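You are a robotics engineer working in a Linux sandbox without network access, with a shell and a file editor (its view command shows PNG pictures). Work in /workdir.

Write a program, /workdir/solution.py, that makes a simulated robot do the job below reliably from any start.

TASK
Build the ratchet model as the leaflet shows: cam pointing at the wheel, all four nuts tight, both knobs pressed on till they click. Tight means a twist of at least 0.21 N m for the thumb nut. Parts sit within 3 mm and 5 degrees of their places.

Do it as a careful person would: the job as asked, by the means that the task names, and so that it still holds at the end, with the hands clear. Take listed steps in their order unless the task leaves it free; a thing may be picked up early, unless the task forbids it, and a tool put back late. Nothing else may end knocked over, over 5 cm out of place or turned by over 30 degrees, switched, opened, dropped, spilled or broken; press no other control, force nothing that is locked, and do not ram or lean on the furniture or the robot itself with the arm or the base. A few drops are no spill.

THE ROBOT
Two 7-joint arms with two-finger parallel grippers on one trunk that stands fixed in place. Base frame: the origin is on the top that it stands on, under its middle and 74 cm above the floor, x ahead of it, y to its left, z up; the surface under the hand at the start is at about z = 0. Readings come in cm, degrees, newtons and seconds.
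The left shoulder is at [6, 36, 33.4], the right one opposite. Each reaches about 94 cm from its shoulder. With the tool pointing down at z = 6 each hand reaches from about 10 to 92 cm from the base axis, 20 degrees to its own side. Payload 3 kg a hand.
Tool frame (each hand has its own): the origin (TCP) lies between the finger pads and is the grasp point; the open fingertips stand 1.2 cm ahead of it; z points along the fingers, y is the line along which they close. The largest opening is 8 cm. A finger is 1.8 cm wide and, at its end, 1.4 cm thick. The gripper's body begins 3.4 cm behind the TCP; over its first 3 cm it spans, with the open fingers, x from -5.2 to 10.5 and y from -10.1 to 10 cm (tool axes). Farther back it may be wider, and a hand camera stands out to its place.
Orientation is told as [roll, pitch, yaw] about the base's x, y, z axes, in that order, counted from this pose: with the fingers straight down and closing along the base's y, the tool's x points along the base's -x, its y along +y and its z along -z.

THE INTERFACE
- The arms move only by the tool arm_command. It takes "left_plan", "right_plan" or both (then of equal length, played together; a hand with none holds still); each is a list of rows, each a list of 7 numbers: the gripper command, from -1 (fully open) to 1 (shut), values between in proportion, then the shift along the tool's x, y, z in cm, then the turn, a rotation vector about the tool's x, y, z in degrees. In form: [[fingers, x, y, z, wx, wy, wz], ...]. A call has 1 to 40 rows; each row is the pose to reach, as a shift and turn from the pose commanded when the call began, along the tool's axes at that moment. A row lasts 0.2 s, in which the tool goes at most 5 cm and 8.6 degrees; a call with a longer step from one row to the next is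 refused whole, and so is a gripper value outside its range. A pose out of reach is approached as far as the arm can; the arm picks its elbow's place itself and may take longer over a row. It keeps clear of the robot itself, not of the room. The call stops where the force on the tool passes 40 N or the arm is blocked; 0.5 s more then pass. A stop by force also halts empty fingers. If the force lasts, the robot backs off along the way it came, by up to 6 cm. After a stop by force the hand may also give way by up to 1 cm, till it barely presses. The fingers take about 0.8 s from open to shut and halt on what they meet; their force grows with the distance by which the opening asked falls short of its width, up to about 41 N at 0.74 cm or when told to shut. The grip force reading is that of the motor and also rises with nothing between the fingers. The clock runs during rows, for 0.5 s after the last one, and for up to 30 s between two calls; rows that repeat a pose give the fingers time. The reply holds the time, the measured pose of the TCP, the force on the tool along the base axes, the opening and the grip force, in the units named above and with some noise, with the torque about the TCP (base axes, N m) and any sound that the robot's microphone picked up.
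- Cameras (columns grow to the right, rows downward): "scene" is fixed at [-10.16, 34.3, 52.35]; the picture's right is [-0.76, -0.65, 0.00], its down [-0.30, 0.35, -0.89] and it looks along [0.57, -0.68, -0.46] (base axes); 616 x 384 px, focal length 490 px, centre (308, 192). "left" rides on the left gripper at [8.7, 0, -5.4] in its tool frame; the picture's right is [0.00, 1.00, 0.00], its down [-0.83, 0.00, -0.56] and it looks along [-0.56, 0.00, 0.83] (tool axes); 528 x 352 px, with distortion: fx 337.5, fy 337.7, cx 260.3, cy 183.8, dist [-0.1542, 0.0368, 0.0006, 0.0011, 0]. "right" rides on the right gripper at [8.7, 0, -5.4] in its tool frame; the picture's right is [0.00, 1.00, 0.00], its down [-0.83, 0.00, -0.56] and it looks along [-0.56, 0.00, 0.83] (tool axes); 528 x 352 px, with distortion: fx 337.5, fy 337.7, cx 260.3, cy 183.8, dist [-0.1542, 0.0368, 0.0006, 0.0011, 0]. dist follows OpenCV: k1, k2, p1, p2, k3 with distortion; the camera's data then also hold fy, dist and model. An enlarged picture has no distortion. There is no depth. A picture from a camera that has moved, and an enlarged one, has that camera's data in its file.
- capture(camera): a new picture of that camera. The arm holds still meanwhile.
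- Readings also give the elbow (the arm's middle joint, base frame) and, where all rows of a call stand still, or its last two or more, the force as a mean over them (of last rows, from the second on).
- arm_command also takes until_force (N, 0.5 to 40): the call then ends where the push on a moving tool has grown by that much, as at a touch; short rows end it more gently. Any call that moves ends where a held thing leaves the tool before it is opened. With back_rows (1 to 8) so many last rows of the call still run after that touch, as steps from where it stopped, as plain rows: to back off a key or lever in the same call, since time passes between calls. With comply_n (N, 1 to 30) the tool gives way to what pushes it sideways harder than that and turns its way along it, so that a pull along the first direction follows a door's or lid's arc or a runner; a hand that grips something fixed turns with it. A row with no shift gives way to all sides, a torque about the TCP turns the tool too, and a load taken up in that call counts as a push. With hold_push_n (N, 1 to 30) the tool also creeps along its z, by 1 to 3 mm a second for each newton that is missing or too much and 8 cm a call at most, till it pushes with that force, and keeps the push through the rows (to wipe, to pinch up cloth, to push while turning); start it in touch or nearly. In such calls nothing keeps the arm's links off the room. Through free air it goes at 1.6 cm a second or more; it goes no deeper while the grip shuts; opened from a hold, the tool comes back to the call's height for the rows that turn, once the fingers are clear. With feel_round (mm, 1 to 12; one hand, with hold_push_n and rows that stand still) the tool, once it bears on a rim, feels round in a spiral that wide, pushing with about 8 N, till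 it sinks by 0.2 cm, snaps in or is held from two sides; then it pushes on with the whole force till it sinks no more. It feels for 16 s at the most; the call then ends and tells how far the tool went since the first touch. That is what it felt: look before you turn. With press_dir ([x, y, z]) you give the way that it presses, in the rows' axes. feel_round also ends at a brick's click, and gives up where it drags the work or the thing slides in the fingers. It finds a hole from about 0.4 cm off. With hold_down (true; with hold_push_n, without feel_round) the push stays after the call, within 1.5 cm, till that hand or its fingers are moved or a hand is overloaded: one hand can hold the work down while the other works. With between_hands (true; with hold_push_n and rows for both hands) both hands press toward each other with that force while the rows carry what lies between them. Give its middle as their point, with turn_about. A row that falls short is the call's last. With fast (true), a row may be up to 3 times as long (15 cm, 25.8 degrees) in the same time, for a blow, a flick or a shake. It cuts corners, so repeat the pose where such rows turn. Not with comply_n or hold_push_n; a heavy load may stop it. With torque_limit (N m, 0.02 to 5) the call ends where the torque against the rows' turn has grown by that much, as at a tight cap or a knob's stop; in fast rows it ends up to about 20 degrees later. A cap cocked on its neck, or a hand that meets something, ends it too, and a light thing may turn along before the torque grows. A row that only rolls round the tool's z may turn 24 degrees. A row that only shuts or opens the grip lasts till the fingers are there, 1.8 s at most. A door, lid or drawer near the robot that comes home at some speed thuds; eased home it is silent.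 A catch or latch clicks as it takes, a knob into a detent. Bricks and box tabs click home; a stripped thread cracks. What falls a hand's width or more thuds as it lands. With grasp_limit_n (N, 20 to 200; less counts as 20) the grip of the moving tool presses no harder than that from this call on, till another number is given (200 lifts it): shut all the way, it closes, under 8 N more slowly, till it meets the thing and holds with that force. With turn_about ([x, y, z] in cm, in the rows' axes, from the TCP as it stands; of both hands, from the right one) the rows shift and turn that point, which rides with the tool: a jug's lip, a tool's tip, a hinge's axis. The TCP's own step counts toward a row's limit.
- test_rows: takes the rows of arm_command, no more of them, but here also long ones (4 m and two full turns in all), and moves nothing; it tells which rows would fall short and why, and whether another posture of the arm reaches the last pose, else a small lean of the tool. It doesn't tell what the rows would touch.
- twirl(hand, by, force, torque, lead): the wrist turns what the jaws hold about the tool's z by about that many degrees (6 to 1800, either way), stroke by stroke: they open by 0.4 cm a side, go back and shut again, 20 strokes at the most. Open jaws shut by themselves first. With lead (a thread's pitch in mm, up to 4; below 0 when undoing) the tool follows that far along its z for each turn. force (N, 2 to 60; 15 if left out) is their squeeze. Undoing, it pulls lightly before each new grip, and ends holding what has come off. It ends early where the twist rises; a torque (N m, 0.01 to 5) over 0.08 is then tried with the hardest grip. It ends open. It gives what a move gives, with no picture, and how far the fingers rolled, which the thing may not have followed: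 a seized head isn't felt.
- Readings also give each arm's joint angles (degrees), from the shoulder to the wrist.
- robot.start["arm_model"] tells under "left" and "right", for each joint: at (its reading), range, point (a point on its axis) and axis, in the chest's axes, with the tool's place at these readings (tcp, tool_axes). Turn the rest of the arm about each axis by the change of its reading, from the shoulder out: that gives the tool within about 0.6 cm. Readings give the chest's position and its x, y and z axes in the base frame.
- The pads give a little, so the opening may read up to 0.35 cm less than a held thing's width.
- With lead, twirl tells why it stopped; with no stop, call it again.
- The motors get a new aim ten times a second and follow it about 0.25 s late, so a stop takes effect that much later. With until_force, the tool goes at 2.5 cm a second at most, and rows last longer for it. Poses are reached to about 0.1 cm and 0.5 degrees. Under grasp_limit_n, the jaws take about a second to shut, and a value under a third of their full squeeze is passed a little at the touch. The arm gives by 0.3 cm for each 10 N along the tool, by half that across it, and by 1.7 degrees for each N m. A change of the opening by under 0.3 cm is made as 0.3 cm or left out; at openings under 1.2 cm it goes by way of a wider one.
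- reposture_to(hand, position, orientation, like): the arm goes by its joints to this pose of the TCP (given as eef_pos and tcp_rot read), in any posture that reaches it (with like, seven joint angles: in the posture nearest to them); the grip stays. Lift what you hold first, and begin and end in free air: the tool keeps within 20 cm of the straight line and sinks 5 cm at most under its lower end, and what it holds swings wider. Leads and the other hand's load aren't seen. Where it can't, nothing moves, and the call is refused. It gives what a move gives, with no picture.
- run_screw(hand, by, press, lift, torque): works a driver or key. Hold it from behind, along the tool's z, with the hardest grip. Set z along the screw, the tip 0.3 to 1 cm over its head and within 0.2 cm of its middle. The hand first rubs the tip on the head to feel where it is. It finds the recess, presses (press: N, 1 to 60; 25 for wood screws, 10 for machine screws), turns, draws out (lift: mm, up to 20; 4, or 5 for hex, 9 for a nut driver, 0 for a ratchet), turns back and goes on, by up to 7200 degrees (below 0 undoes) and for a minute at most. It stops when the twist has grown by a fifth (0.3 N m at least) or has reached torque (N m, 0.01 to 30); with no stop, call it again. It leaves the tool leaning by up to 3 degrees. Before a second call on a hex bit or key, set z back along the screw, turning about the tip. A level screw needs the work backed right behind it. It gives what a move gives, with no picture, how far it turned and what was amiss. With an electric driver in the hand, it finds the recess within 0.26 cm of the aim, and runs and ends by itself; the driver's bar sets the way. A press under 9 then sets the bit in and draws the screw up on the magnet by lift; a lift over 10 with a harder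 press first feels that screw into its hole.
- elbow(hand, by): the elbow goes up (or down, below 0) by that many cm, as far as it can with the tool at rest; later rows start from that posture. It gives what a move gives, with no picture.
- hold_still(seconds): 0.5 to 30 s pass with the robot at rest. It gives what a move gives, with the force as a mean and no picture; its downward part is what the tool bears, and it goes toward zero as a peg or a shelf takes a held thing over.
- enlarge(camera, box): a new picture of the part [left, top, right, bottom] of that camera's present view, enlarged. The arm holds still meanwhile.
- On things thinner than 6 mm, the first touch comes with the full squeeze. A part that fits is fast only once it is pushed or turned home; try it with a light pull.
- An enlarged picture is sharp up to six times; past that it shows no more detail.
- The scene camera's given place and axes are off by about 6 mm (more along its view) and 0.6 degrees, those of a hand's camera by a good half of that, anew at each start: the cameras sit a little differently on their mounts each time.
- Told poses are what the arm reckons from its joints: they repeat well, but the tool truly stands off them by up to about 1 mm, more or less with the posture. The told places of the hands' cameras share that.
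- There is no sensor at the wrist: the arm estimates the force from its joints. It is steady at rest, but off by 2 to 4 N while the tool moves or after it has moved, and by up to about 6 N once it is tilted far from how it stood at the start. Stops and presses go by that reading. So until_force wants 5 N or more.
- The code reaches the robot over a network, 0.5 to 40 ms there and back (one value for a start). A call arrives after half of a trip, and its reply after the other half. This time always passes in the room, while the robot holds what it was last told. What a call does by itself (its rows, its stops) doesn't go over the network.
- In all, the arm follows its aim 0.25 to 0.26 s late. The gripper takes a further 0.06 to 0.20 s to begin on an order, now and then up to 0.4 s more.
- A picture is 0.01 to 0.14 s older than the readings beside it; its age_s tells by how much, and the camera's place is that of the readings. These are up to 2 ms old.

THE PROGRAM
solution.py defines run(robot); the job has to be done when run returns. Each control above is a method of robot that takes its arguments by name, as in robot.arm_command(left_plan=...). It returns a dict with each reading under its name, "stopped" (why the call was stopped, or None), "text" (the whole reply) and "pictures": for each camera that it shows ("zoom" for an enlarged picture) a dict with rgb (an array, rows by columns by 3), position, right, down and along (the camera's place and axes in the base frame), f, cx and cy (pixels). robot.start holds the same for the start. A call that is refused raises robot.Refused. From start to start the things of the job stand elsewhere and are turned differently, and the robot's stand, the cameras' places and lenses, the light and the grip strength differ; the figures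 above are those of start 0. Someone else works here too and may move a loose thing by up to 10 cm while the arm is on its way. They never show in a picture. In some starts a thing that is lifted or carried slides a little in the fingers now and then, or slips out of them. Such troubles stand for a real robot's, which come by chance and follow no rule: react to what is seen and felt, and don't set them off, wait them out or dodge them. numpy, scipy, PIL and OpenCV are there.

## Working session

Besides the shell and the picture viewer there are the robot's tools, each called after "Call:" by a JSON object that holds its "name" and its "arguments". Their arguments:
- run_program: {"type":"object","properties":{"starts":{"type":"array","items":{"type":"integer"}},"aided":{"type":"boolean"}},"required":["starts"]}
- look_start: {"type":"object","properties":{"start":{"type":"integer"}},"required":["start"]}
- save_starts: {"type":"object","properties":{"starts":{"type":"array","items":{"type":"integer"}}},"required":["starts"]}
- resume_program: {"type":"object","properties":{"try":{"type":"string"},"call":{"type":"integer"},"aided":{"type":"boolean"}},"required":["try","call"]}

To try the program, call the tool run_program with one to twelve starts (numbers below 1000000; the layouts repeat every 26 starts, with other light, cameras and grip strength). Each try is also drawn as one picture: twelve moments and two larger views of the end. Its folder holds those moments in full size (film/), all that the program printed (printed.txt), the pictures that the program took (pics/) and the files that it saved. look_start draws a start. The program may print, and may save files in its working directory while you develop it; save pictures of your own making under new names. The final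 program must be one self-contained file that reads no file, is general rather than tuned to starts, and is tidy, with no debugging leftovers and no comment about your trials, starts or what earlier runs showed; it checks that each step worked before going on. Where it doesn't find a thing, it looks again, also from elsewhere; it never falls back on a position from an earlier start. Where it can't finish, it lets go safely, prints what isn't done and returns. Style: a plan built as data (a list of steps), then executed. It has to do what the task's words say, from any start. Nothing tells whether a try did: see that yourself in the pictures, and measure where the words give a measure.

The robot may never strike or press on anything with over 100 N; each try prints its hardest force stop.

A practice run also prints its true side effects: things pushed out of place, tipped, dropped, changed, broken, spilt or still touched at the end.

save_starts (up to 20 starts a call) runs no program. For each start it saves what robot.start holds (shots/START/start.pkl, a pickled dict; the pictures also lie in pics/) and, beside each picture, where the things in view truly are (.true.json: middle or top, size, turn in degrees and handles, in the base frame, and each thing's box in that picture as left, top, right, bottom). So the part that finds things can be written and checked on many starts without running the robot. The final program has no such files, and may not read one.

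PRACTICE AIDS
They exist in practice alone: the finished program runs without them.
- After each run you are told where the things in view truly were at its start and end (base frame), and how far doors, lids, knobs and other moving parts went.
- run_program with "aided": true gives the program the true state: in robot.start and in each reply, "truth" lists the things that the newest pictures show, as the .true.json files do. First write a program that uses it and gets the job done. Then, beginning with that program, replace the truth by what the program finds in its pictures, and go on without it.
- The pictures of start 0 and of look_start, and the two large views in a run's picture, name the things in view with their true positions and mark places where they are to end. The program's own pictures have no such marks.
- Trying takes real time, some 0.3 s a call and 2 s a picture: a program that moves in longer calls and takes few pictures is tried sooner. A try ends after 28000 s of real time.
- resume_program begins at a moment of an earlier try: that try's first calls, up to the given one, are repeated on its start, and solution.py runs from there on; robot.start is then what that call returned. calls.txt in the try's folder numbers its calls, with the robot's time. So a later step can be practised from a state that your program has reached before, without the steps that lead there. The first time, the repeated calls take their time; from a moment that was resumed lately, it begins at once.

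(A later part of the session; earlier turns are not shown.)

```bash
cd /workdir && ls && ls dev src && wc -l src/*.py && cat dev/tail_p.py && cat dev/tail_log.py
```

```text
dev
pics
runs
shots
solution.py
src
start0
v
dev:
build.py
cal007.npy
ck.py
fit0.py
kin.py
lib.py
lo.py
mont.py
off.py
probe_lib.py
ref.py
shape.py
t.py
t2.py
t_cal.py
t_fk.py
t_kin.py
tail_a.py
tail_log.py
tail_p.py
tail_survey.py

src:
1_basics.py
2_parts.py
3_room.py
4_arm.py
5_views.py
6_fitting.py
7_scene.py
8_job.py
   80 src/1_basics.py
  141 src/2_parts.py
   72 src/3_room.py
  291 src/4_arm.py
  128 src/5_views.py
  224 src/6_fitting.py
  170 src/7_scene.py
  317 src/8_job.py
 1423 total
def brief(r,side):
    return ' | '.join(l for l in r['text'].split('\n') if not re.match(r'(left_|right_|chest|clock|right joints)',l))[:300]
import re
def press_on(self,arm,step):
    seat=self.bring(arm,step); home=self.base.frame@seat
    def st(tag,r): print(tag,unscrew(inverse(home)@arm.tool@arm.grip)[[0,1,2,5]].round(2),'F',arm.force,brief(r,arm.side))
    r=arm.move(raised(home,-0.3)@inverse(arm.grip),step=.2,until_force=6); st('down',r)
    for i in range(6):
        r=arm.move(raised(arm.tool,-.2*(i+1)),step=.1); st('push',r)
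    self.check_hold(arm)
    self.let_go(arm,seat)
def run(robot):
    global B
    B,first=restore(robot); arm=B.arms[0]; z0=arm.tool[2,3]
    def st(tag,r): print(tag,'dz %.2f'%(arm.tool[2,3]-z0),'F',arm.force,'T',r[arm.side+'_torque'][2],'w',arm.width,'q7 %.0f'%arm.joints[6],r['clock'],brief(r,arm.side))
    try:
        for by in (720,1800,360):
            t=time.time(); r=arm.call('twirl',hand=arm.side,by=by,torque=0.3,lead=1.5); st('twirl %.0fs'%(time.time()-t),r)
        arm.fingers=1-2*arm.width/8; arm.move(raised(arm.tool,7))
        n=min(B.scene.things(NUT),key=lambda t:-t.frame[2,3]); n.seat=PLAN[12].seat; n.frame=B.base.frame@n.seat
        for i in (16,17):
            checkpoint(i); PLAN[i].method=press_on; B.build_in(PLAN[i])
    except Exception: print(traceback.format_exc()[-500:])
    dump()
import os,pickle,time,traceback,glob,copy
np.set_printoptions(suppress=True,precision=2,linewidth=150)
def pack(v):
    return dict(png=cv2.imencode('.jpg',v.rgb,[1,96])[1],tool=v.tool,opening=v.opening,joints=v.joints,other=v.other_joints,focal=v.focal,middle=v.middle,side=v.camera.arm.side,mount=v.camera.mount.copy(),tint=v.camera.tint)
LOG=[]; B=None; CK=[]; CLOCK=[0]
def DEBUG(tag,views,kind,frame,matches):
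    LOG.append(dict(tag=tag,clock=CLOCK[0],views=[pack(v) for v in (views[:1] if tag=='identify' else views)],kind=kind.name,frame=frame,things=[(t.kind.name,t.frame) for t in B.room.things],matches=[(m.kind.name,m.frame,m.support,m.shown,m.score) for m in matches if m]))
_read=Arm.read
def _r(self,reply):
    CLOCK[0]=reply['clock']; return _read(self,reply)
Arm.read=_r
def state(B):
    return dict(things=[(t.kind.name,t.frame,t.support,t.seat) for t in B.room.things],walls=list(B.room.walls),fixtures=B.room.fixtures,cams=[(a.camera.mount,a.camera.tint,a.camera.calibrated) for a in B.arms],
      data=[{k:v for k,v in a.camera.data.items() if k!='rgb'} for a in B.arms],joints=B.arms[0].joints.copy(),fingers=[a.fingers for a in B.arms],clock=CLOCK[0])
def checkpoint(i):
    B.arms[0].settle(); CK.append(dict(step=i,**state(B))); print('== step',i,PLAN[i].kind.name if i<len(PLAN) else '','clock',CLOCK[0])
def restore(robot):
    for f in sorted(glob.glob('/workdir/runs/*/ckpt.pkl'))[::-1]:
        for c in pickle.load(open(f,'rb')):
            j=np.array(robot.start['right_joint angles'])*Chain('right').signs+Chain('right').zeros
            if abs(c['clock']-robot.start['clock'])<2+.02*c['clock'] and length(Chain('right').tool(c['joints'])[:3,3]-robot.start['right_eef_pos'])<3 and f.split('start')[-1].split('/')[0]==os.getcwd().split('start')[-1]:
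                print('restored',f[14:17],c['clock'],robot.start['clock'],np.abs(c['joints']-j).max())
                robot.start['pictures']={s:dict(d,rgb=np.zeros((352,528,3),'u1')) for s,d in zip(('right','left'),c['data'])}
                B=Builder(robot); KN={k.name:k for k in KINDS}
                B.room.things=[Thing(KN[n],f,s,seat) for n,f,s,seat in c['things']]; B.room.walls=c['walls']; B.room.fixtures=c['fixtures']
                for a,cam,fi in zip(B.arms,c['cams'],c['fingers']): a.camera.mount,a.camera.tint,a.camera.calibrated=cam; a.fingers=fi
                B.room.update(); return B,c['step']
    raise SystemExit('no checkpoint %s %s %s'%(robot.start['clock'],robot.start['right_eef_pos'],j))
def dump():
    if B.scene.stations: pickle.dump([[pack(v) for v in g] for g in B.scene.stations],open('survey.pkl','wb'))
    pickle.dump(dict(log=LOG,**state(B)),open('log.pkl','wb')); pickle.dump(CK,open('ckpt.pkl','wb'))
REF=[]
_call=Arm.call
def _c(self,control,**a):
    q0=self.joints.copy()
    try: r=_call(self,control,**a); ok=True; return r
    except Trouble: ok=False; raise
    finally:
        if control=='reposture_to':
            REF.append((self.side,q0,np.array(a['like'])*self.chain.signs+self.chain.zeros,self.joints.copy(),self.other.joints.copy(),ok)); pickle.dump(REF,open('ref.pkl','wb'))
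Arm.call=_c
```

```bash
cd /workdir && cat src/1_basics.py src/2_parts.py src/3_room.py
```

```text
"""Build the ratchet model as its leaflet shows.

The hand cameras survey the table and measure every part against its drawing; the arms move on paths
checked against what was seen.  The job itself is the list PLAN near the end of the file.
Lengths are in cm, angles in degrees, forces in N; a pose is a 4 x 4 matrix in the base frame.
"""
import itertools
from dataclasses import dataclass
from functools import cache, cached_property

import cv2
import numpy as np
from scipy import ndimage
from scipy.spatial.transform import Rotation


class Trouble(Exception):
    """Something did not go as planned; the step may be tried again."""


# ---------------------------------------------------------------- poses

def pose(place=(0, 0, 0), axes=np.eye(3)):
    result = np.eye(4)
    result[:3, :3], result[:3, 3] = axes, place
    return result


def turn(axis, degrees):
    return Rotation.from_euler(axis, degrees, degrees=True).as_matrix()


def upright(x, y, z=0.0, yaw=0.0):
    return pose((x, y, z), turn("z", yaw))


def screw(vector):
    """The pose made of a shift and a rotation vector."""
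    return pose(vector[:3], Rotation.from_rotvec(vector[3:], degrees=True).as_matrix())


def unscrew(frame):
    return np.r_[frame[:3, 3], Rotation.from_matrix(frame[:3, :3]).as_rotvec(degrees=True)]


def raised(frame, height):
    return pose((0, 0, height)) @ frame


def carry(frame, points):
    return np.asarray(points) @ frame[:3, :3].T + frame[:3, 3]


def yaw_of(frame):
    return np.degrees(np.arctan2(frame[1, 0], frame[0, 0]))


def levelled(frame):
    return upright(*frame[:3, 3], yaw_of(frame))


def tilt_of(frame):
    return np.degrees(np.arccos(np.clip(frame[2, 2], -1, 1)))


def wrapped(degrees):
    return (degrees + 180) % 360 - 180


def length(vectors):
    return np.linalg.norm(vectors, axis=-1)


def apart(a, b):
    """How far two poses lie from each other on the table."""
    return length(a[:2, 3] - b[:2, 3])


inverse = np.linalg.inv
FINGERS_DOWN = np.diag([-1.0, 1.0, -1.0])


# ---------------------------------------------------------------- the drawings of the parts

@dataclass(frozen=True, eq=False)
class Prism:
    """An upright convex prism.  With low == high it is a flat figure, such as the rim of a bore."""
    outline: np.ndarray
    low: float
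    high: float
    radius: float = 0.0    # of a cylinder
    chamfer: float = 0.0   # round a cylinder's top
    shade: tuple = (0, 0, 0)    # how its red, green and blue differ from what is round it, if that is known
    drawn: bool = True     # whether its edges are looked for in pictures
    own: bool = True       # whether it has the part's own colour
    clear: bool = False

    def corners(self, levels=None):
        return np.array([(*xy, z) for z in levels or (self.low, self.high) for xy in self.outline])

    @cached_property
    def faces(self):
        """The outward normals of the faces and their distances from the origin."""
        sides = np.roll(self.outline, -1, axis=0) - self.outline
        normals = np.c_[sides[:, 1], -sides[:, 0], 0 * sides[:, 0]] / length(sides)[:, None]
        limits = (normals[:, :2] * self.outline).sum(1)
        return np.vstack([normals, (0, 0, 1), (0, 0, -1)]), np.r_[limits, self.high, -self.low]


def disc(radius, low, high, x=0.0, y=0.0, **looks):
    angles = np.linspace(0, 2 * np.pi, 20, endpoint=False)
    return Prism(np.c_[x + radius * np.cos(angles), y + radius * np.sin(angles)], low, high, radius, **looks)


def brick(half_x, half_y, low, high, x=0.0, y=0.0, **looks):
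    return Prism(np.array([(1, 1), (-1, 1), (-1, -1), (1, -1)]) * (half_x, half_y) + (x, y), low, high, **looks)


def plate(corners, low, high, **looks):
    return Prism(cv2.convexHull(np.float32(corners))[:, 0].astype(float), low, high, **looks)


DARKER, YELLOWER = (-0.58, -0.58, -0.58), (0, 2.2, -2.0)


def bore(radius, height, x=0.0, y=0.0):
    return disc(radius, height, height, x, y, shade=DARKER, own=False)


@dataclass(frozen=True, eq=False)
class Kind:
    """A kind of part, drawn upright with the origin under its main axis."""
    name: str
    colour: str
    prisms: tuple
    width: float = 0.0      # between the fingers
    tips: float = 0.0       # height of the fingertips over the part's underside
    closing: tuple = ()     # yaws of the tool over the part, best first; none for a round part
    count: int = 1
    level: float = 0.0      # height at which the part shows best from above
    sign: tuple = ()        # a colour and the points that have it: tells the part from itself turned round

    @cached_property
    def height(self):
        return max(prism.high for prism in self.prisms)

    @cached_property
    def middle(self):
        corners = np.vstack([prism.outline for prism in self.prisms if prism.own])
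        return np.r_[(corners.min(0) + corners.max(0)) / 2, self.level]

    @cached_property
    def reach(self):
        """How far from its axis it has its own colour."""
        return max(length(prism.outline).max() for prism in self.prisms if prism.own)

    @cached_property
    def extent(self):
        return max(length(prism.outline).max() for prism in self.prisms)


FACE = 1.6
MAIN_POST, CAM_PIN = (-3.8, 0.0), (3.0, 0.0)
PAWL_PINS = [(4.8, 3.0), (4.8, -3.0)]
BLOCK_PINS = [(x, y) for y in (5.2, -5.2) for x in (1.0, 2.6)]
STUDS = [(9.0, 6.0), (9.0, -6.0), (-9.0, -6.0), (-9.0, 6.0)]


def pawl(name, colour, side):
    lever = [(-0.6, 0.8), (-0.6, -0.8), (-5.0, 0.57), (-5.0, -0.57), (-5.38, 0.15 * side)]
    return Kind(name, colour, (disc(0.98, 0, 2.18), plate(lever, 0, 2.18), bore(0.44, 2.13)),
                width=2.0, tips=0.7, closing=(0, 180), level=1.2)


def post(radius, height, place):
    return disc(radius, FACE, FACE + height, *place, drawn=False, own=False)


BASE = Kind("base", "cream", (
    brick(10.5, 7.5, 0, FACE, drawn=False, own=False), brick(10.1, 7.1, FACE, FACE, shade=YELLOWER),
    post(0.6, 2.8, MAIN_POST), post(0.4, 1.5, CAM_PIN), *(post(0.4, 1.9, pin) for pin in PAWL_PINS),
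    *(post(0.3, 1.5, pin) for pin in BLOCK_PINS), *(post(0.4, 5.7, stud) for stud in STUDS)),
    closing=(0,), level=FACE, sign=("green", [(x, y, FACE) for x in np.arange(6.2, 9.6, 0.1) for y in (2.7, 3, 3.3)]))
BUSH = Kind("bush", "bronze", (disc(1.3, 0.05, 0.95), bore(0.63, 0.88)), width=2.6, tips=0.3, level=0.7)
WHEEL = Kind("wheel", "steel", (
    disc(4.08, 0, 1.2), disc(1.3, 1.2, 2.5), disc(0.8, 2.5, 5.0, chamfer=0.15), disc(3.47, 1.2, 1.2, own=False)),
    width=1.6, tips=3.0, level=1.2)
GREEN_PAWL, RED_PAWL = pawl("green pawl", "green", 1), pawl("red pawl", "red", -1)
CAM = Kind("cam", "yellow", (
    disc(1.29, 0, 2.14), plate([(-0.4, 1.24), (-0.4, -1.24), (-2.33, 0.27), (-2.33, -0.27)], 0, 2.14),
    disc(0.6, 2.14, 5.78, chamfer=0.14, own=False)), width=1.2, tips=3.2, closing=tuple(range(0, 360, 15)), level=1.2)
BLOCK = Kind("spring block", "black", (
    brick(1.48, 0.68, 0, 2.18), brick(0.45, 0.38, 0.65, 1.55, y=-1.07, drawn=False, own=False),
    bore(0.37, 2.18, x=0.8), bore(0.37, 2.18, x=-0.8)), width=3.0, tips=1.45, closing=(90, 270), count=2, level=1.2,
    sign=("bronze", [(x, y, 1.5) for x in (-0.2, 0, 0.2) for y in (-1.25, -1.35)]))
SPACER = Kind("spacer", "steel", (disc(0.88, 0, 3.76, chamfer=0.02), bore(0.44, 3.69)), width=1.8, tips=2.0, count=4, level=3.8)
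COVER = Kind("cover", "purple", (
    brick(10.3, 7.3, 0, 0.3, drawn=False, own=False, clear=True), brick(0.5, 2.5, 0.3, 2.3),
    *(disc(radius, 0.3, 0.3, *place, own=False) for radius, place in
      [(1.06, MAIN_POST), (0.86, CAM_PIN)] + [(0.62, stud) for stud in STUDS])),
    width=1.0, tips=0.7, closing=(90, 270), level=1.3)
NUT = Kind("thumb nut", "bronze", (disc(1.39, 0.54, 1.46), disc(0.8, 0, 0.54, drawn=False), bore(0.44, 1.45)),
           width=2.8, tips=0.35, count=4, level=1.0)
YELLOW_KNOB = Kind("yellow knob", "yellow", (disc(1.26, 0, 2.2, chamfer=0.07),), width=2.6, tips=0.6, level=1.1)
PURPLE_KNOB = Kind("purple knob", "purple", (disc(1.96, 0, 3.16, chamfer=0.06),), width=4.0, tips=1.2, level=1.6)
KINDS = (BASE, GREEN_PAWL, RED_PAWL, CAM, YELLOW_KNOB, PURPLE_KNOB, COVER, BUSH, NUT, WHEEL, BLOCK, SPACER)


@dataclass(eq=False)
class Thing:
    kind: Kind
    frame: np.ndarray
    support: float = 0.0       # how well it matched when it was found
    seat: np.ndarray = None    # once built in: its pose on the base

    def clearance(self, points):
        """How near to it the nearest of some points comes, counted up to 1 cm."""
        local = carry(inverse(self.frame), points)
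        local = local[(length(local[:, :2]) < self.kind.extent + 1) & (local[:, 2] < self.kind.height + 1)]
        faces = (prism.faces for prism in self.kind.prisms if prism.high > prism.low and len(local))
        return min([1.0] + [(local @ normals.T - limits).max(1).min() for normals, limits in faces])


# ---------------------------------------------------------------- what the arms must keep clear of

CORNER, CELL, CELLS = np.array([-10.0, -100.0]), 0.25, (360, 600)    # the map of the table
TALLEST = 28.0      # nothing on the table is taken to be higher
WALL_TRIM = 2.2     # room left for rails and ledges on a wall


def balls_along(start, end, radius, count):
    return [(*point, radius) for point in np.linspace(start, end, count)]


MAST = np.array([(-0.3, -0.6, 0.5, 5.8)] + balls_along((-7, -0.8, 9.8), (7, -0.8, 9.8), 3.2, 6)
                + balls_along((-0.4, -0.6, 5), (-16, 0, 79), 2.3, 26))


def cell_of(points):
    return (np.asarray(points)[..., :2] - CORNER) / CELL


def at_cells(grid, points):
    cells = np.clip(np.rint(cell_of(points)).astype(int), 0, np.array(CELLS) - 1)
    return grid[cells[..., 0], cells[..., 1]]


def grown(grid, by):
    size = 2 * int(round(by / CELL)) + 1
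    return cv2.dilate(grid, cv2.getStructuringElement(cv2.MORPH_ELLIPSE, (size, size)))


def fill(image, pixels, value):
    """Paint the convex hull of some pixels."""
    return cv2.fillConvexPoly(image, cv2.convexHull(np.int32(np.clip(pixels, -9999, 9999) * 16)), value, shift=4)


def outline_mask(thing, prism):
    """The cells of the map over which one prism of a thing stands, and the height of its top."""
    corners = carry(thing.frame, prism.corners())
    return fill(np.zeros(CELLS, np.uint8), cell_of(corners)[:, ::-1], 1), corners[:, 2].max()


class Room:
    """Walls, the fixed things on the table and the parts, as far as they have been seen."""

    def __init__(self):
        self.walls = []    # (unit normal towards the robot, offset)
        self.fixtures = np.full(CELLS, TALLEST, np.float32)
        self.things = []
        self.update()

    def heights(self, without=()):
        grid = self.fixtures.copy()
        for thing in self.things:
            for prism in thing.kind.prisms if thing not in without else ():
                if prism.high > prism.low:
                    mask, top = outline_mask(thing, prism)
                    grid = np.maximum(grid, mask * np.float32(top))
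        return grid

    def update(self, without=()):
        """Work out, in cubes of 1 cm, how far every point is from what stands on the table."""
        coarse = grown(self.heights(without), 0.5)[::4, ::4]
        self.distances = ndimage.distance_transform_edt(np.arange(45) > coarse[..., None] + 0.4)

    def to_table(self, points):
        index = np.concatenate([points[..., :2] - CORNER, points[..., 2:]], -1)
        inside = ndimage.map_coordinates(self.distances, np.moveaxis(index, -1, 0), order=1, mode="nearest")
        return inside + np.maximum(points[..., 2] - 44, 0) + np.minimum(points[..., 2], 0)

    def to_walls(self, points):
        return np.min([points[..., :2] @ normal - offset for normal, offset in self.walls], axis=0)
```

```bash
cd /workdir && cat src/4_arm.py src/5_views.py
```

```text
# ---------------------------------------------------------------- the arms

LINKS = [(0, 33.3, 0), (0, 0, -90), (0, 31.6, 90), (8.25, 0, 90), (-8.25, 38.4, -90), (0, 0, 90), (8.8, 0, 90)]
JOINT_LOW = np.array([-164.0, -99.0, -164.0, -174.0, -164.0, 1.0, -164.0])
JOINT_HIGH = np.array([164.0, 99.0, 164.0, -6.0, 164.0, 213.0, 164.0])
JOINT_WEIGHT = np.array([1.0, 1.0, 0.8, 0.8, 0.5, 0.5, 0.25])
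HAND = 8
LINK_BALLS = {    # balls that cover each link, in its own frame
    0: [(0, 0, 3, 7.5), (-7, 3, 3, 7.5), (-7, -3, 3, 7.5), (0, 0, 10, 6.2), (-6, 0, 8, 7)],
    1: balls_along((0, 0, -17), (0, -3, -6), 6.0, 3),
    2: balls_along((0, 0, -7), (0, 0, 7), 6.2, 3) + balls_along((0, -7, 4), (0, -19, 0), 6.0, 3),
    3: balls_along((0, 0, -10), (4, 3, -4), 5.8, 3),
    4: balls_along((0, 0, -6.5), (0, 0, 6.5), 5.9, 3) + balls_along((-4, 4, 3), (-8.25, 10, 0), 5.8, 2),
    5: balls_along((0, 0, -24), (0, 3, -19), 5.8, 2) + balls_along((0, 7, -15), (0, 9, -5), 3.6, 4)
    + balls_along((0, 8, 0), (0, 0, 0), 5.2, 3),
    6: balls_along((8.8, 3.5, 0), (8.8, -1, 0), 5.0, 2),
    7: [(0, 0, 7, 4.7), (4.5, 4.5, 8.3, 3)],
    HAND: balls_along((0, -7.5, -6.6), (0, 7.5, -6.6), 3.5, 6) + balls_along((0, -4.8, -0.5), (0, 4.8, -0.5), 1.8, 3)
    + [(8.7, 0, -6.2, 2.5), (5, 0, -8.5, 2), (-3.8, 0, -6.4, 2.2)]}
BALL_LINK = np.array([link for link, balls in LINK_BALLS.items() for _ in balls])
BALLS = np.array([ball for balls in LINK_BALLS.values() for ball in balls], float)
OPEN = 8.0
FINGERTIP = 1.2
TRAVEL_GAP = 2.5


def link_step(index, angle):
    offset, rise, twist = LINKS[index]
    ca, sa = round(np.cos(np.radians(twist))), round(np.sin(np.radians(twist)))
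    c, s = np.cos(np.radians(angle)), np.sin(np.radians(angle))
    step = np.zeros(np.shape(angle) + (4, 4))
    step[..., 0, 0], step[..., 0, 1], step[..., 0, 3], step[..., 3, 3] = c, -s, offset, 1
    step[..., 1, 0], step[..., 1, 1], step[..., 1, 2], step[..., 1, 3] = s * ca, c * ca, -sa, -sa * rise
    step[..., 2, 0], step[..., 2, 1], step[..., 2, 2], step[..., 2, 3] = s * sa, c * sa, ca, ca * rise
    return step


def hand_prisms(opening):
    """The fingers, the gripper's body and what is mounted on it, in the tool frame."""
    fingers = [brick(0.9, thick / 2, low, high, y=side * (opening + thick) / 2) for side in (1, -1)
               for thick, low, high in ((1.5, -0.6, FINGERTIP), (2.1, -2.0, -0.6), (2.7, -3.4, -2.0))]
    return fingers + [brick(2.2, 10.2, -10, -3.4), brick(1.3, 1.6, -8.1, -4.7, x=-3.9),
                      brick(1.8, 1.8, -8.0, -4.6, x=8.7)]


@cache
def hand_points(opening):
    """Points all over the faces of the hand that look towards the work."""
    points = []
    for prism in hand_prisms(opening):
        xs, ys = (np.linspace(a, b, int((b - a) / 0.55) + 2) for a, b in zip(prism.outline[2], prism.outline[0]))
        points += itertools.product(xs, ys, [prism.high])
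        points += itertools.product(xs[[0, -1]], ys[::2], [prism.low, (prism.low + prism.high) / 2])
    return np.array(points)


class Chain:
    """The kinematics of one arm.  Joint angles are counted as the links' table counts them."""

    def __init__(self, side):
        right = side == "right"
        self.signs = np.array([1, 1, 1, -1, 1, -1, 1] if right else [-1, 1, -1, -1, -1, -1, -1], float)
        self.zeros = np.array([0, 0, 0, 0, 0, 180, 45 if right else -45], float)
        self.foot = pose((6, -36 if right else 36, 0.1))
        self.flange = upright(0, 0, 20.7, 135 if right else -135)

    def frames(self, joints):
        frames = [np.broadcast_to(self.foot, joints.shape[:-1] + (4, 4))]
        for index in range(7):
            frames.append(frames[-1] @ link_step(index, joints[..., index]))
        return np.stack(frames + [frames[-1] @ self.flange], -3)

    def tool(self, joints):
        return self.frames(joints)[..., HAND, :, :]

    def balls(self, joints, links=BALL_LINK, balls=BALLS):
        frames = np.take(self.frames(joints), links, -3)
        return (frames[..., :3, :3] @ balls[:, :3, None])[..., 0] + frames[..., :3, 3]

    def postures(self, tool):
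        """All postures that reach a pose, sampled along the last joint."""
        q7 = np.arange(-162, 163, 3.0)
        wrist = inverse(self.foot) @ tool @ inverse(self.flange) @ inverse(link_step(6, q7))
        sx, sy, sz = (inverse(wrist) @ [0, 0, LINKS[0][1], 1])[:, :3].T
        jog, upper, fore = LINKS[3][0], LINKS[2][1], LINKS[4][1]
        a, b = np.hypot(jog, upper), np.hypot(jog, fore)
        with np.errstate(invalid="ignore"):
            q4 = (np.arccos((a * a + b * b - sx * sx - sy * sy - sz * sz) / (2 * a * b))
                  - np.pi - np.arctan(jog / upper) - np.arctan(jog / fore))
            across = jog - jog * np.cos(q4) - upper * np.sin(q4)
            spread = np.arccos((jog * np.sin(q4) - upper * np.cos(q4) - fore) / np.hypot(sx, sy))
        found = []
        for bend, flip in itertools.product((1, -1), repeat=2):
            q6 = np.arctan2(sx, sy) + bend * spread
            q5 = np.arctan2(sz / across, (np.cos(q6) * sx - np.sin(q6) * sy) / across)
            middle = np.degrees([q4, q5, q6])
            middle[2] = (middle[2] + 70) % 360 - 70
            forearm = link_step(3, middle[0]) @ link_step(4, middle[1]) @ link_step(5, middle[2])
            axes = flip * wrist[:, :3, :3] @ forearm[:, :3, :3].transpose(0, 2, 1)
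            shoulder = np.degrees([np.arctan2(axes[:, 1, 2], axes[:, 0, 2]),
                                   flip * np.arccos(np.clip(flip * axes[:, 2, 2], -1, 1)),
                                   np.arctan2(axes[:, 2, 1], -axes[:, 2, 0])])
            found.append(np.vstack([shoulder, middle, q7]).T)
        found = np.vstack(found)
        return found[joint_margin(found) >= 0]

    def follow(self, joints, goal):
        """The postures through which the arm passes when its tool goes straight to a pose."""
        start = self.tool(joints)
        way = unscrew(inverse(start) @ goal)
        count = int(max(length(way[:3]) / 1.0, length(way[3:]) / 4)) + 1
        path = [joints]
        for share in list(np.arange(1, count + 1) / count) + [1]:
            frames = self.frames(path[-1])
            now, aim, axes = frames[HAND], start @ screw(way * share), frames[1:HAND, :3, 2]
            jacobian = np.c_[np.cross(axes, now[:3, 3] - frames[1:HAND, :3, 3]), axes].T
            error = np.r_[aim[:3, 3] - now[:3, 3], Rotation.from_matrix(aim[:3, :3] @ now[:3, :3].T).as_rotvec()]
            path.append(path[-1] + np.degrees(np.linalg.lstsq(jacobian, error, rcond=None)[0]))
        path = np.array(path)
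        smooth = np.abs(np.diff(path, axis=0)).max() < 9 and np.abs(path[-1] - path[-2]).max() < 1
        return path if smooth and joint_margin(path).min() > min(1, joint_margin(joints)) - 0.01 else None


def joint_margin(joints):
    return np.minimum(joints - JOINT_LOW, JOINT_HIGH - joints).min(-1)


def ball_gaps(centres, radii, others, other_radii):
    """The least gap between two sets of balls, for each posture."""
    squares = ((centres ** 2).sum(-1)[..., None] + (others ** 2).sum(-1)[..., None, :]
               - 2 * centres @ np.swapaxes(others, -1, -2))
    return (np.sqrt(np.maximum(squares, 0)) - radii[:, None] - other_radii).min((-1, -2))


class Arm:
    """One arm: where it stands, where it may go, and its moves."""

    def __init__(self, robot, side, room):
        self.robot, self.side, self.room, self.chain = robot, side, room, Chain(side)
        self.rest = np.array([0, -45, 0, -95, 0, 60, 45.0] if side == "right" else [75, -25, 0, -110, 0, 85, 0.0])
        self.other = None
        self.load, self.grip = None, None    # the thing in the fingers and its pose in the tool frame
        self.fingers = -1.0
        self.random = np.random.default_rng(0)
        self.read(robot.start)

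    def read(self, reply):
        def reading(name):
            return np.array(reply[f"{self.side}_{name}"], float)
        self.tool = pose(reading("eef_pos"), turn("xyz", reading("tcp_rot")) @ FINGERS_DOWN)
        self.joints = reading("joint angles") * self.chain.signs + self.chain.zeros
        self.width, self.force = float(reading("grip_width")), reading("ft_force")
        if self.load:
            self.load.frame = self.tool @ self.grip
        return reply

    def gap(self, joints, working=False, other=None):
        """The least room round the arm in each posture.  At work, the hand may come near the table."""
        links, balls = BALL_LINK, BALLS
        if self.load and not working:
            extra = np.array([(*carry(self.grip, (*xy, prism.low + 0.5)), 1.0) for prism in self.load.kind.prisms
                              for xy in prism.outline[::len(prism.outline) // 4]])
            links, balls = np.r_[links, [HAND] * len(extra)], np.vstack([balls, extra])
        centres, radii = self.chain.balls(joints, links, balls), balls[:, 3]
        height_on_link = np.where(links == 2, -balls[:, 1], 0)
        moving = (links > 2) | (height_on_link > 10)
        exposed = moving & ((links < HAND) | (not working))
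        outer = (links > 5) | ((links == 5) & (balls[:, 2] > -10))
        other_balls = self.other.chain.balls(self.other.joints if other is None else other)

        def between(these, those):
            return ball_gaps(centres[..., these, :], radii[these], centres[..., those, :], radii[those])
        return np.min([
            (self.room.to_table(centres[..., exposed, :]) - radii[exposed]).min(-1),
            (self.room.to_walls(centres[..., exposed, :]) - radii[exposed]).min(-1) - WALL_TRIM,
            ball_gaps(centres[..., moving, :], radii[moving], MAST[:, :3], MAST[:, 3]) - 1.6,
            ball_gaps(centres[..., moving, :], radii[moving], other_balls, BALLS[:, 3]) - 3.6,
            between(outer, links < 3) - 1.6, between(links == HAND, links < 3) - 3.6,
            between(links == HAND, (links > 2) & (links < 6)) + 1.5], axis=0)

    def awkwardness(self, joints, gaps):
        """Low for postures that are plain, roomy, away from the joints' ends and near the present one."""
        return (0.05 * np.abs(joints - self.joints) @ JOINT_WEIGHT + 0.1 * np.abs(joints[..., 2])
                + 0.05 * np.abs(joints[..., 4]) + 2 * np.maximum(10 - joint_margin(joints), 0)
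                + np.maximum(joints[..., 3] + 45, 0) + 8 * np.maximum(4 - gaps, 0))

    def route(self, goal):
        """A free path of straight legs in joint space: direct, or by two trees grown towards each other."""
        ends = np.array([self.joints, goal])
        end_gaps = self.gap(ends) - 0.3

        def span(a, b):
            return length((a - b) * JOINT_WEIGHT)

        def free(a, b):
            steps = np.linspace(a, b, int(span(a, b) / 2) + 2)
            needed = np.minimum(TRAVEL_GAP, (end_gaps + 0.05 * span(steps[:, None], ends)).min(1))
            return (self.gap(steps) >= needed).all()

        if free(*ends):
            return [goal]
        trees = [[[ends[0]]], [[ends[1]]]]    # each tree is the list of its paths from the root
        for attempt in range(1500):
            tree, other = trees[attempt % 2], trees[1 - attempt % 2]
            share = self.random.random()
            aim = share * ends[0] + (1 - share) * ends[1] + self.random.normal(0, 20 + attempt / 10, 7)
            aim = np.clip(aim, JOINT_LOW + 5, JOINT_HIGH - 5)
            near = min(tree, key=lambda path: span(path[-1], aim))
            aim = near[-1] + (aim - near[-1]) * min(1, self.random.uniform(10, 60) / span(aim, near[-1]))
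            if not free(near[-1], aim):
                continue
            tree.append(near + [aim])
            facing = min(other, key=lambda path: span(path[-1], aim))
            if free(aim, facing[-1]):
                path = (tree[-1] + facing[::-1])[::-1 if attempt % 2 else 1]
                legs = [0]
                while legs[-1] < len(path) - 1:
                    legs.append(next((k for k in range(len(path) - 1, legs[-1] + 1, -1)
                                      if free(path[legs[-1]], path[k])), legs[-1] + 1))
                return [path[k] for k in legs[1:]]
        raise Trouble("no free path")

    def swing(self, start, end):
        """Follow a leg, in pieces that the arm accepts and on which the tool stays near a straight line."""
        tools = self.chain.tool(np.linspace(start, end, 9))
        places = tools[:, :3, 3]
        if (length(places - np.linspace(places[0], places[-1], 9)).max() < 12
                and places[:, 2].min() > places[[0, -1], 2].min() - 3):
            angles = Rotation.from_matrix(tools[-1, :3, :3] @ FINGERS_DOWN).as_euler("xyz", degrees=True)
            try:
                reply = self.call("reposture_to", hand=self.side, position=places[-1].tolist(), orientation=angles.tolist(),
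                                  like=((end - self.chain.zeros) * self.chain.signs).tolist())
            except Trouble:
                if np.abs(end - start).max() < 10:
                    raise
            else:
                if reply["stopped"]:
                    raise Trouble(f"the {self.side} arm was stopped on its way")
                return
        self.swing(start, (start + end) / 2)
        self.swing((start + end) / 2, end)

    def travel(self, goal):
        """Go through free air to a posture."""
        if np.abs(goal - self.joints).max() > 1:
            for start, end in itertools.pairwise([self.joints] + self.route(goal)):
                self.swing(start, end)

    def go(self, tools):
        """Go through free air to whichever of some tool poses suits the arm best."""
        joints = np.vstack([self.chain.postures(tool) for tool in tools])
        gaps = self.gap(joints) if len(joints) else np.zeros(0)
        joints, gaps = joints[gaps > TRAVEL_GAP], gaps[gaps > TRAVEL_GAP]
        trouble = Trouble("out of reach")
        for best in np.argsort(self.awkwardness(joints, gaps))[:60:20]:
            try:
                self.travel(joints[best])
                return self.settle()
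            except Trouble as refusal:
                trouble = refusal
        raise trouble

    def call(self, control, **arguments):
        try:
            return self.read(getattr(self.robot, control)(**arguments))
        except self.robot.Refused as refusal:
            raise Trouble(f"{control} was refused: {refusal}") from refusal

    def move(self, goal, step=2.5, **guards):
        """Take the tool straight to a pose, at so many cm a row."""
        way = unscrew(inverse(self.tool) @ goal)
        count = int(np.clip(max(length(way[:3]) / step, length(way[3:]) / 7) + 1, 1, 39))
        rows = [[self.fingers, *(way * min(row / count, 1)).tolist()] for row in range(1, count + 2)]
        reply = self.call("arm_command", **{f"{self.side}_plan": rows}, **guards)
        if "out of reach" in reply["text"]:
            raise Trouble(f"the {self.side} hand fell short")
        return reply

    def spin(self, degrees):
        """Turn the last joint alone."""
        joints = self.joints + np.eye(7)[6] * degrees
        self.swing(self.joints, joints)

    def set_fingers(self, opening, **guards):
        self.fingers = float(1 - 2 * np.clip(opening / OPEN, 0, 1))
        return self.call("arm_command", **{f"{self.side}_plan": [[self.fingers] + [0.0] * 6] * 2}, **guards)

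    def settle(self):
        return self.call("hold_still", seconds=0.5)


# ---------------------------------------------------------------- the hand cameras

LENS = pose((8.66, 0, -5.35), np.array([[0, 1, 0], [-0.8268, 0, -0.5625], [-0.5625, 0, 0.8268]]).T)

TINTS = {    # hue (degrees) and saturation of the parts' colours, with the table taken as grey
    "cream": (-15, 55, 0.075, 0.26), "bronze": (-3, 38, 0.24, 0.85), "yellow": (10, 48, 0.85, 9),
    "green": (60, 140, 0.2, 9), "red": (-42, -8, 0.55, 9), "purple": (-105, -46, 0.22, 9)}


class View:
    """An undistorted picture and the place it was taken from."""

    def __init__(self, picture, camera):
        arm = camera.arm
        self.camera, self.tool, self.opening = camera, arm.tool, arm.width
        self.joints, self.other_joints = arm.joints, arm.other.joints
        self.rgb = np.asarray(picture["rgb"])
        self.size = np.array(self.rgb.shape[1::-1])
        self.focal, self.middle = picture["f"], np.array([picture["cx"], picture["cy"]]) - 0.5

    @property
    def frame(self):
        return self.tool @ LENS @ screw(self.camera.mount)

    def project(self, points, frame=None):
        local = carry(inverse(self.frame if frame is None else frame), points)
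        return local[..., :2] / np.maximum(local[..., 2:], 0.1) * self.focal + self.middle

    def on_level(self, pixels, height):
        frame, pixels = self.frame, np.asarray(pixels, float)
        rays = np.concatenate([(pixels - self.middle) / self.focal, np.ones_like(pixels[..., :1])], -1) @ frame[:3, :3].T
        return frame[:3, 3] + rays * (height - frame[2, 3]) / rays[..., 2:]

    def aimed_at(self):
        """Where the camera's axis meets the table."""
        return self.on_level(self.middle, 0)

    def holds(self, pixels, border=0):
        return ((pixels >= border) & (pixels <= self.size - 1 - border)).all(-1)

    @cached_property
    def smooth(self):
        return cv2.GaussianBlur(self.rgb.astype(np.float32), (0, 0), 1.0)

    @cached_property
    def tones(self):
        """Brightness and two colour differences, all as logarithms."""
        return np.log(self.smooth + 4) @ np.float32([[0.333, 0.707, -0.408], [0.333, 0, 0.816], [0.333, -0.707, -0.408]])

    def evidence(self, colour):
        """How much each pixel speaks for a part of that colour."""
        if colour in ("steel", "black"):
            return self.tones[..., 0] * (1 if colour == "steel" else -1)
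        warm, green = np.moveaxis(self.tones[..., 1:] - self.camera.tint, -1, 0)
        hue, saturation = np.degrees(np.arctan2(green, warm)), np.hypot(warm, green)
        first, last, least, most = TINTS[colour]
        return np.float32((hue > first) & (hue < last) & (saturation > least) & (saturation < most))

    @cached_property
    def unblocked(self):
        """1 where the robot itself is not in the picture."""
        mask, frame, arm = np.ones(self.size[::-1], np.float32), self.frame, self.camera.arm
        for prism in hand_prisms(self.opening)[:6]:
            fill(mask, self.project(carry(self.tool, prism.corners() * (1.1, 1, 1))), 0)
        centres = np.vstack([MAST[:, :3], arm.other.chain.balls(self.other_joints),
                             arm.chain.balls(self.joints)[BALL_LINK < 5]])
        radii = np.r_[MAST[:, 3], BALLS[:, 3], BALLS[BALL_LINK < 5, 3]]
        rim = disc(1, 0, 0).corners([0])
        for centre, radius in zip(centres, radii):
            if carry(inverse(frame), centre)[2] > radius:
                facing = Rotation.align_vectors([centre - frame[:3, 3]], [(0, 0, 1)])[0].as_matrix()
                fill(mask, self.project(carry(pose(centre, facing), rim * radius)), 0)
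        return mask


def flatten(views, image_of, points):
    """What the views show at a grid of points: the values, and where there are any."""
    total, count = 0, 0
    for view in views:
        across, down = np.float32(np.moveaxis(view.project(points), -1, 0))
        seen = cv2.remap(view.unblocked, across, down, cv2.INTER_NEAREST)
        values = cv2.remap(image_of(view), across, down, cv2.INTER_LINEAR, borderMode=cv2.BORDER_REPLICATE)
        total, count = total + (values.T * seen.T).T, count + seen
    return (total.T / np.maximum(count, 1).T).T, count > 0


def grid(corner, cell, cells, level):
    x, y = np.meshgrid(*(start + cell * np.arange(count) for start, count in zip(corner, cells)), indexing="ij")
    return np.stack([x, y, np.full_like(x, level)], -1)


class Camera:
    """The camera on one hand, with the error of its mounting as far as it has been measured."""

    def __init__(self, arm):
        self.arm, self.mount, self.calibrated, self.tint = arm, np.zeros(6), False, None
        self.data = arm.robot.start["pictures"][arm.side]
        self.size = np.array(self.data["rgb"].shape[1::-1])

    def cut(self, box):
        reply = self.arm.robot.enlarge(camera=self.arm.side, box=[int(edge) for edge in box])
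        return View(reply["pictures"]["zoom"], self)

    def wide(self):
        return self.cut([0, 0, *self.size])

    def quarters(self):
        half = self.size * 0.52
        return [self.cut(np.r_[corner, corner + half]) for corner in itertools.product(*zip((0, 0), self.size - half))]

    def close(self, point, radius):
        """An enlargement that shows a ball of that radius round a point."""
        local = carry(inverse(self.arm.tool @ LENS @ screw(self.mount)), point)
        ray, depth = local[:2] / max(local[2], 1), max(local[2], 1)
        k1, k2 = self.data.get("dist", [0, 0])[:2]
        spread = min(ray @ ray, 1)
        middle = (self.data["cx"], self.data["cy"]) + self.data["f"] * ray * (1 + k1 * spread + k2 * spread ** 2)
        half = self.size * np.clip(self.data["f"] * radius / depth / self.size[1], 1 / 12, 1 / 2)
        middle = np.clip(middle, half, self.size - half)
        return self.cut(np.r_[middle - half, middle + half])

    def aim(self, eye, target):
        """Take the camera to a place from which it looks at a point."""
        along = np.subtract(target, eye) / length(np.subtract(target, eye))
        level = Rotation.align_vectors([along], [(0, 0, -1)])[0].as_matrix() @ FINGERS_DOWN
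        self.arm.go([pose(eye, level @ turn("z", roll)) @ inverse(LENS) for roll in range(0, 360, 15)])
```

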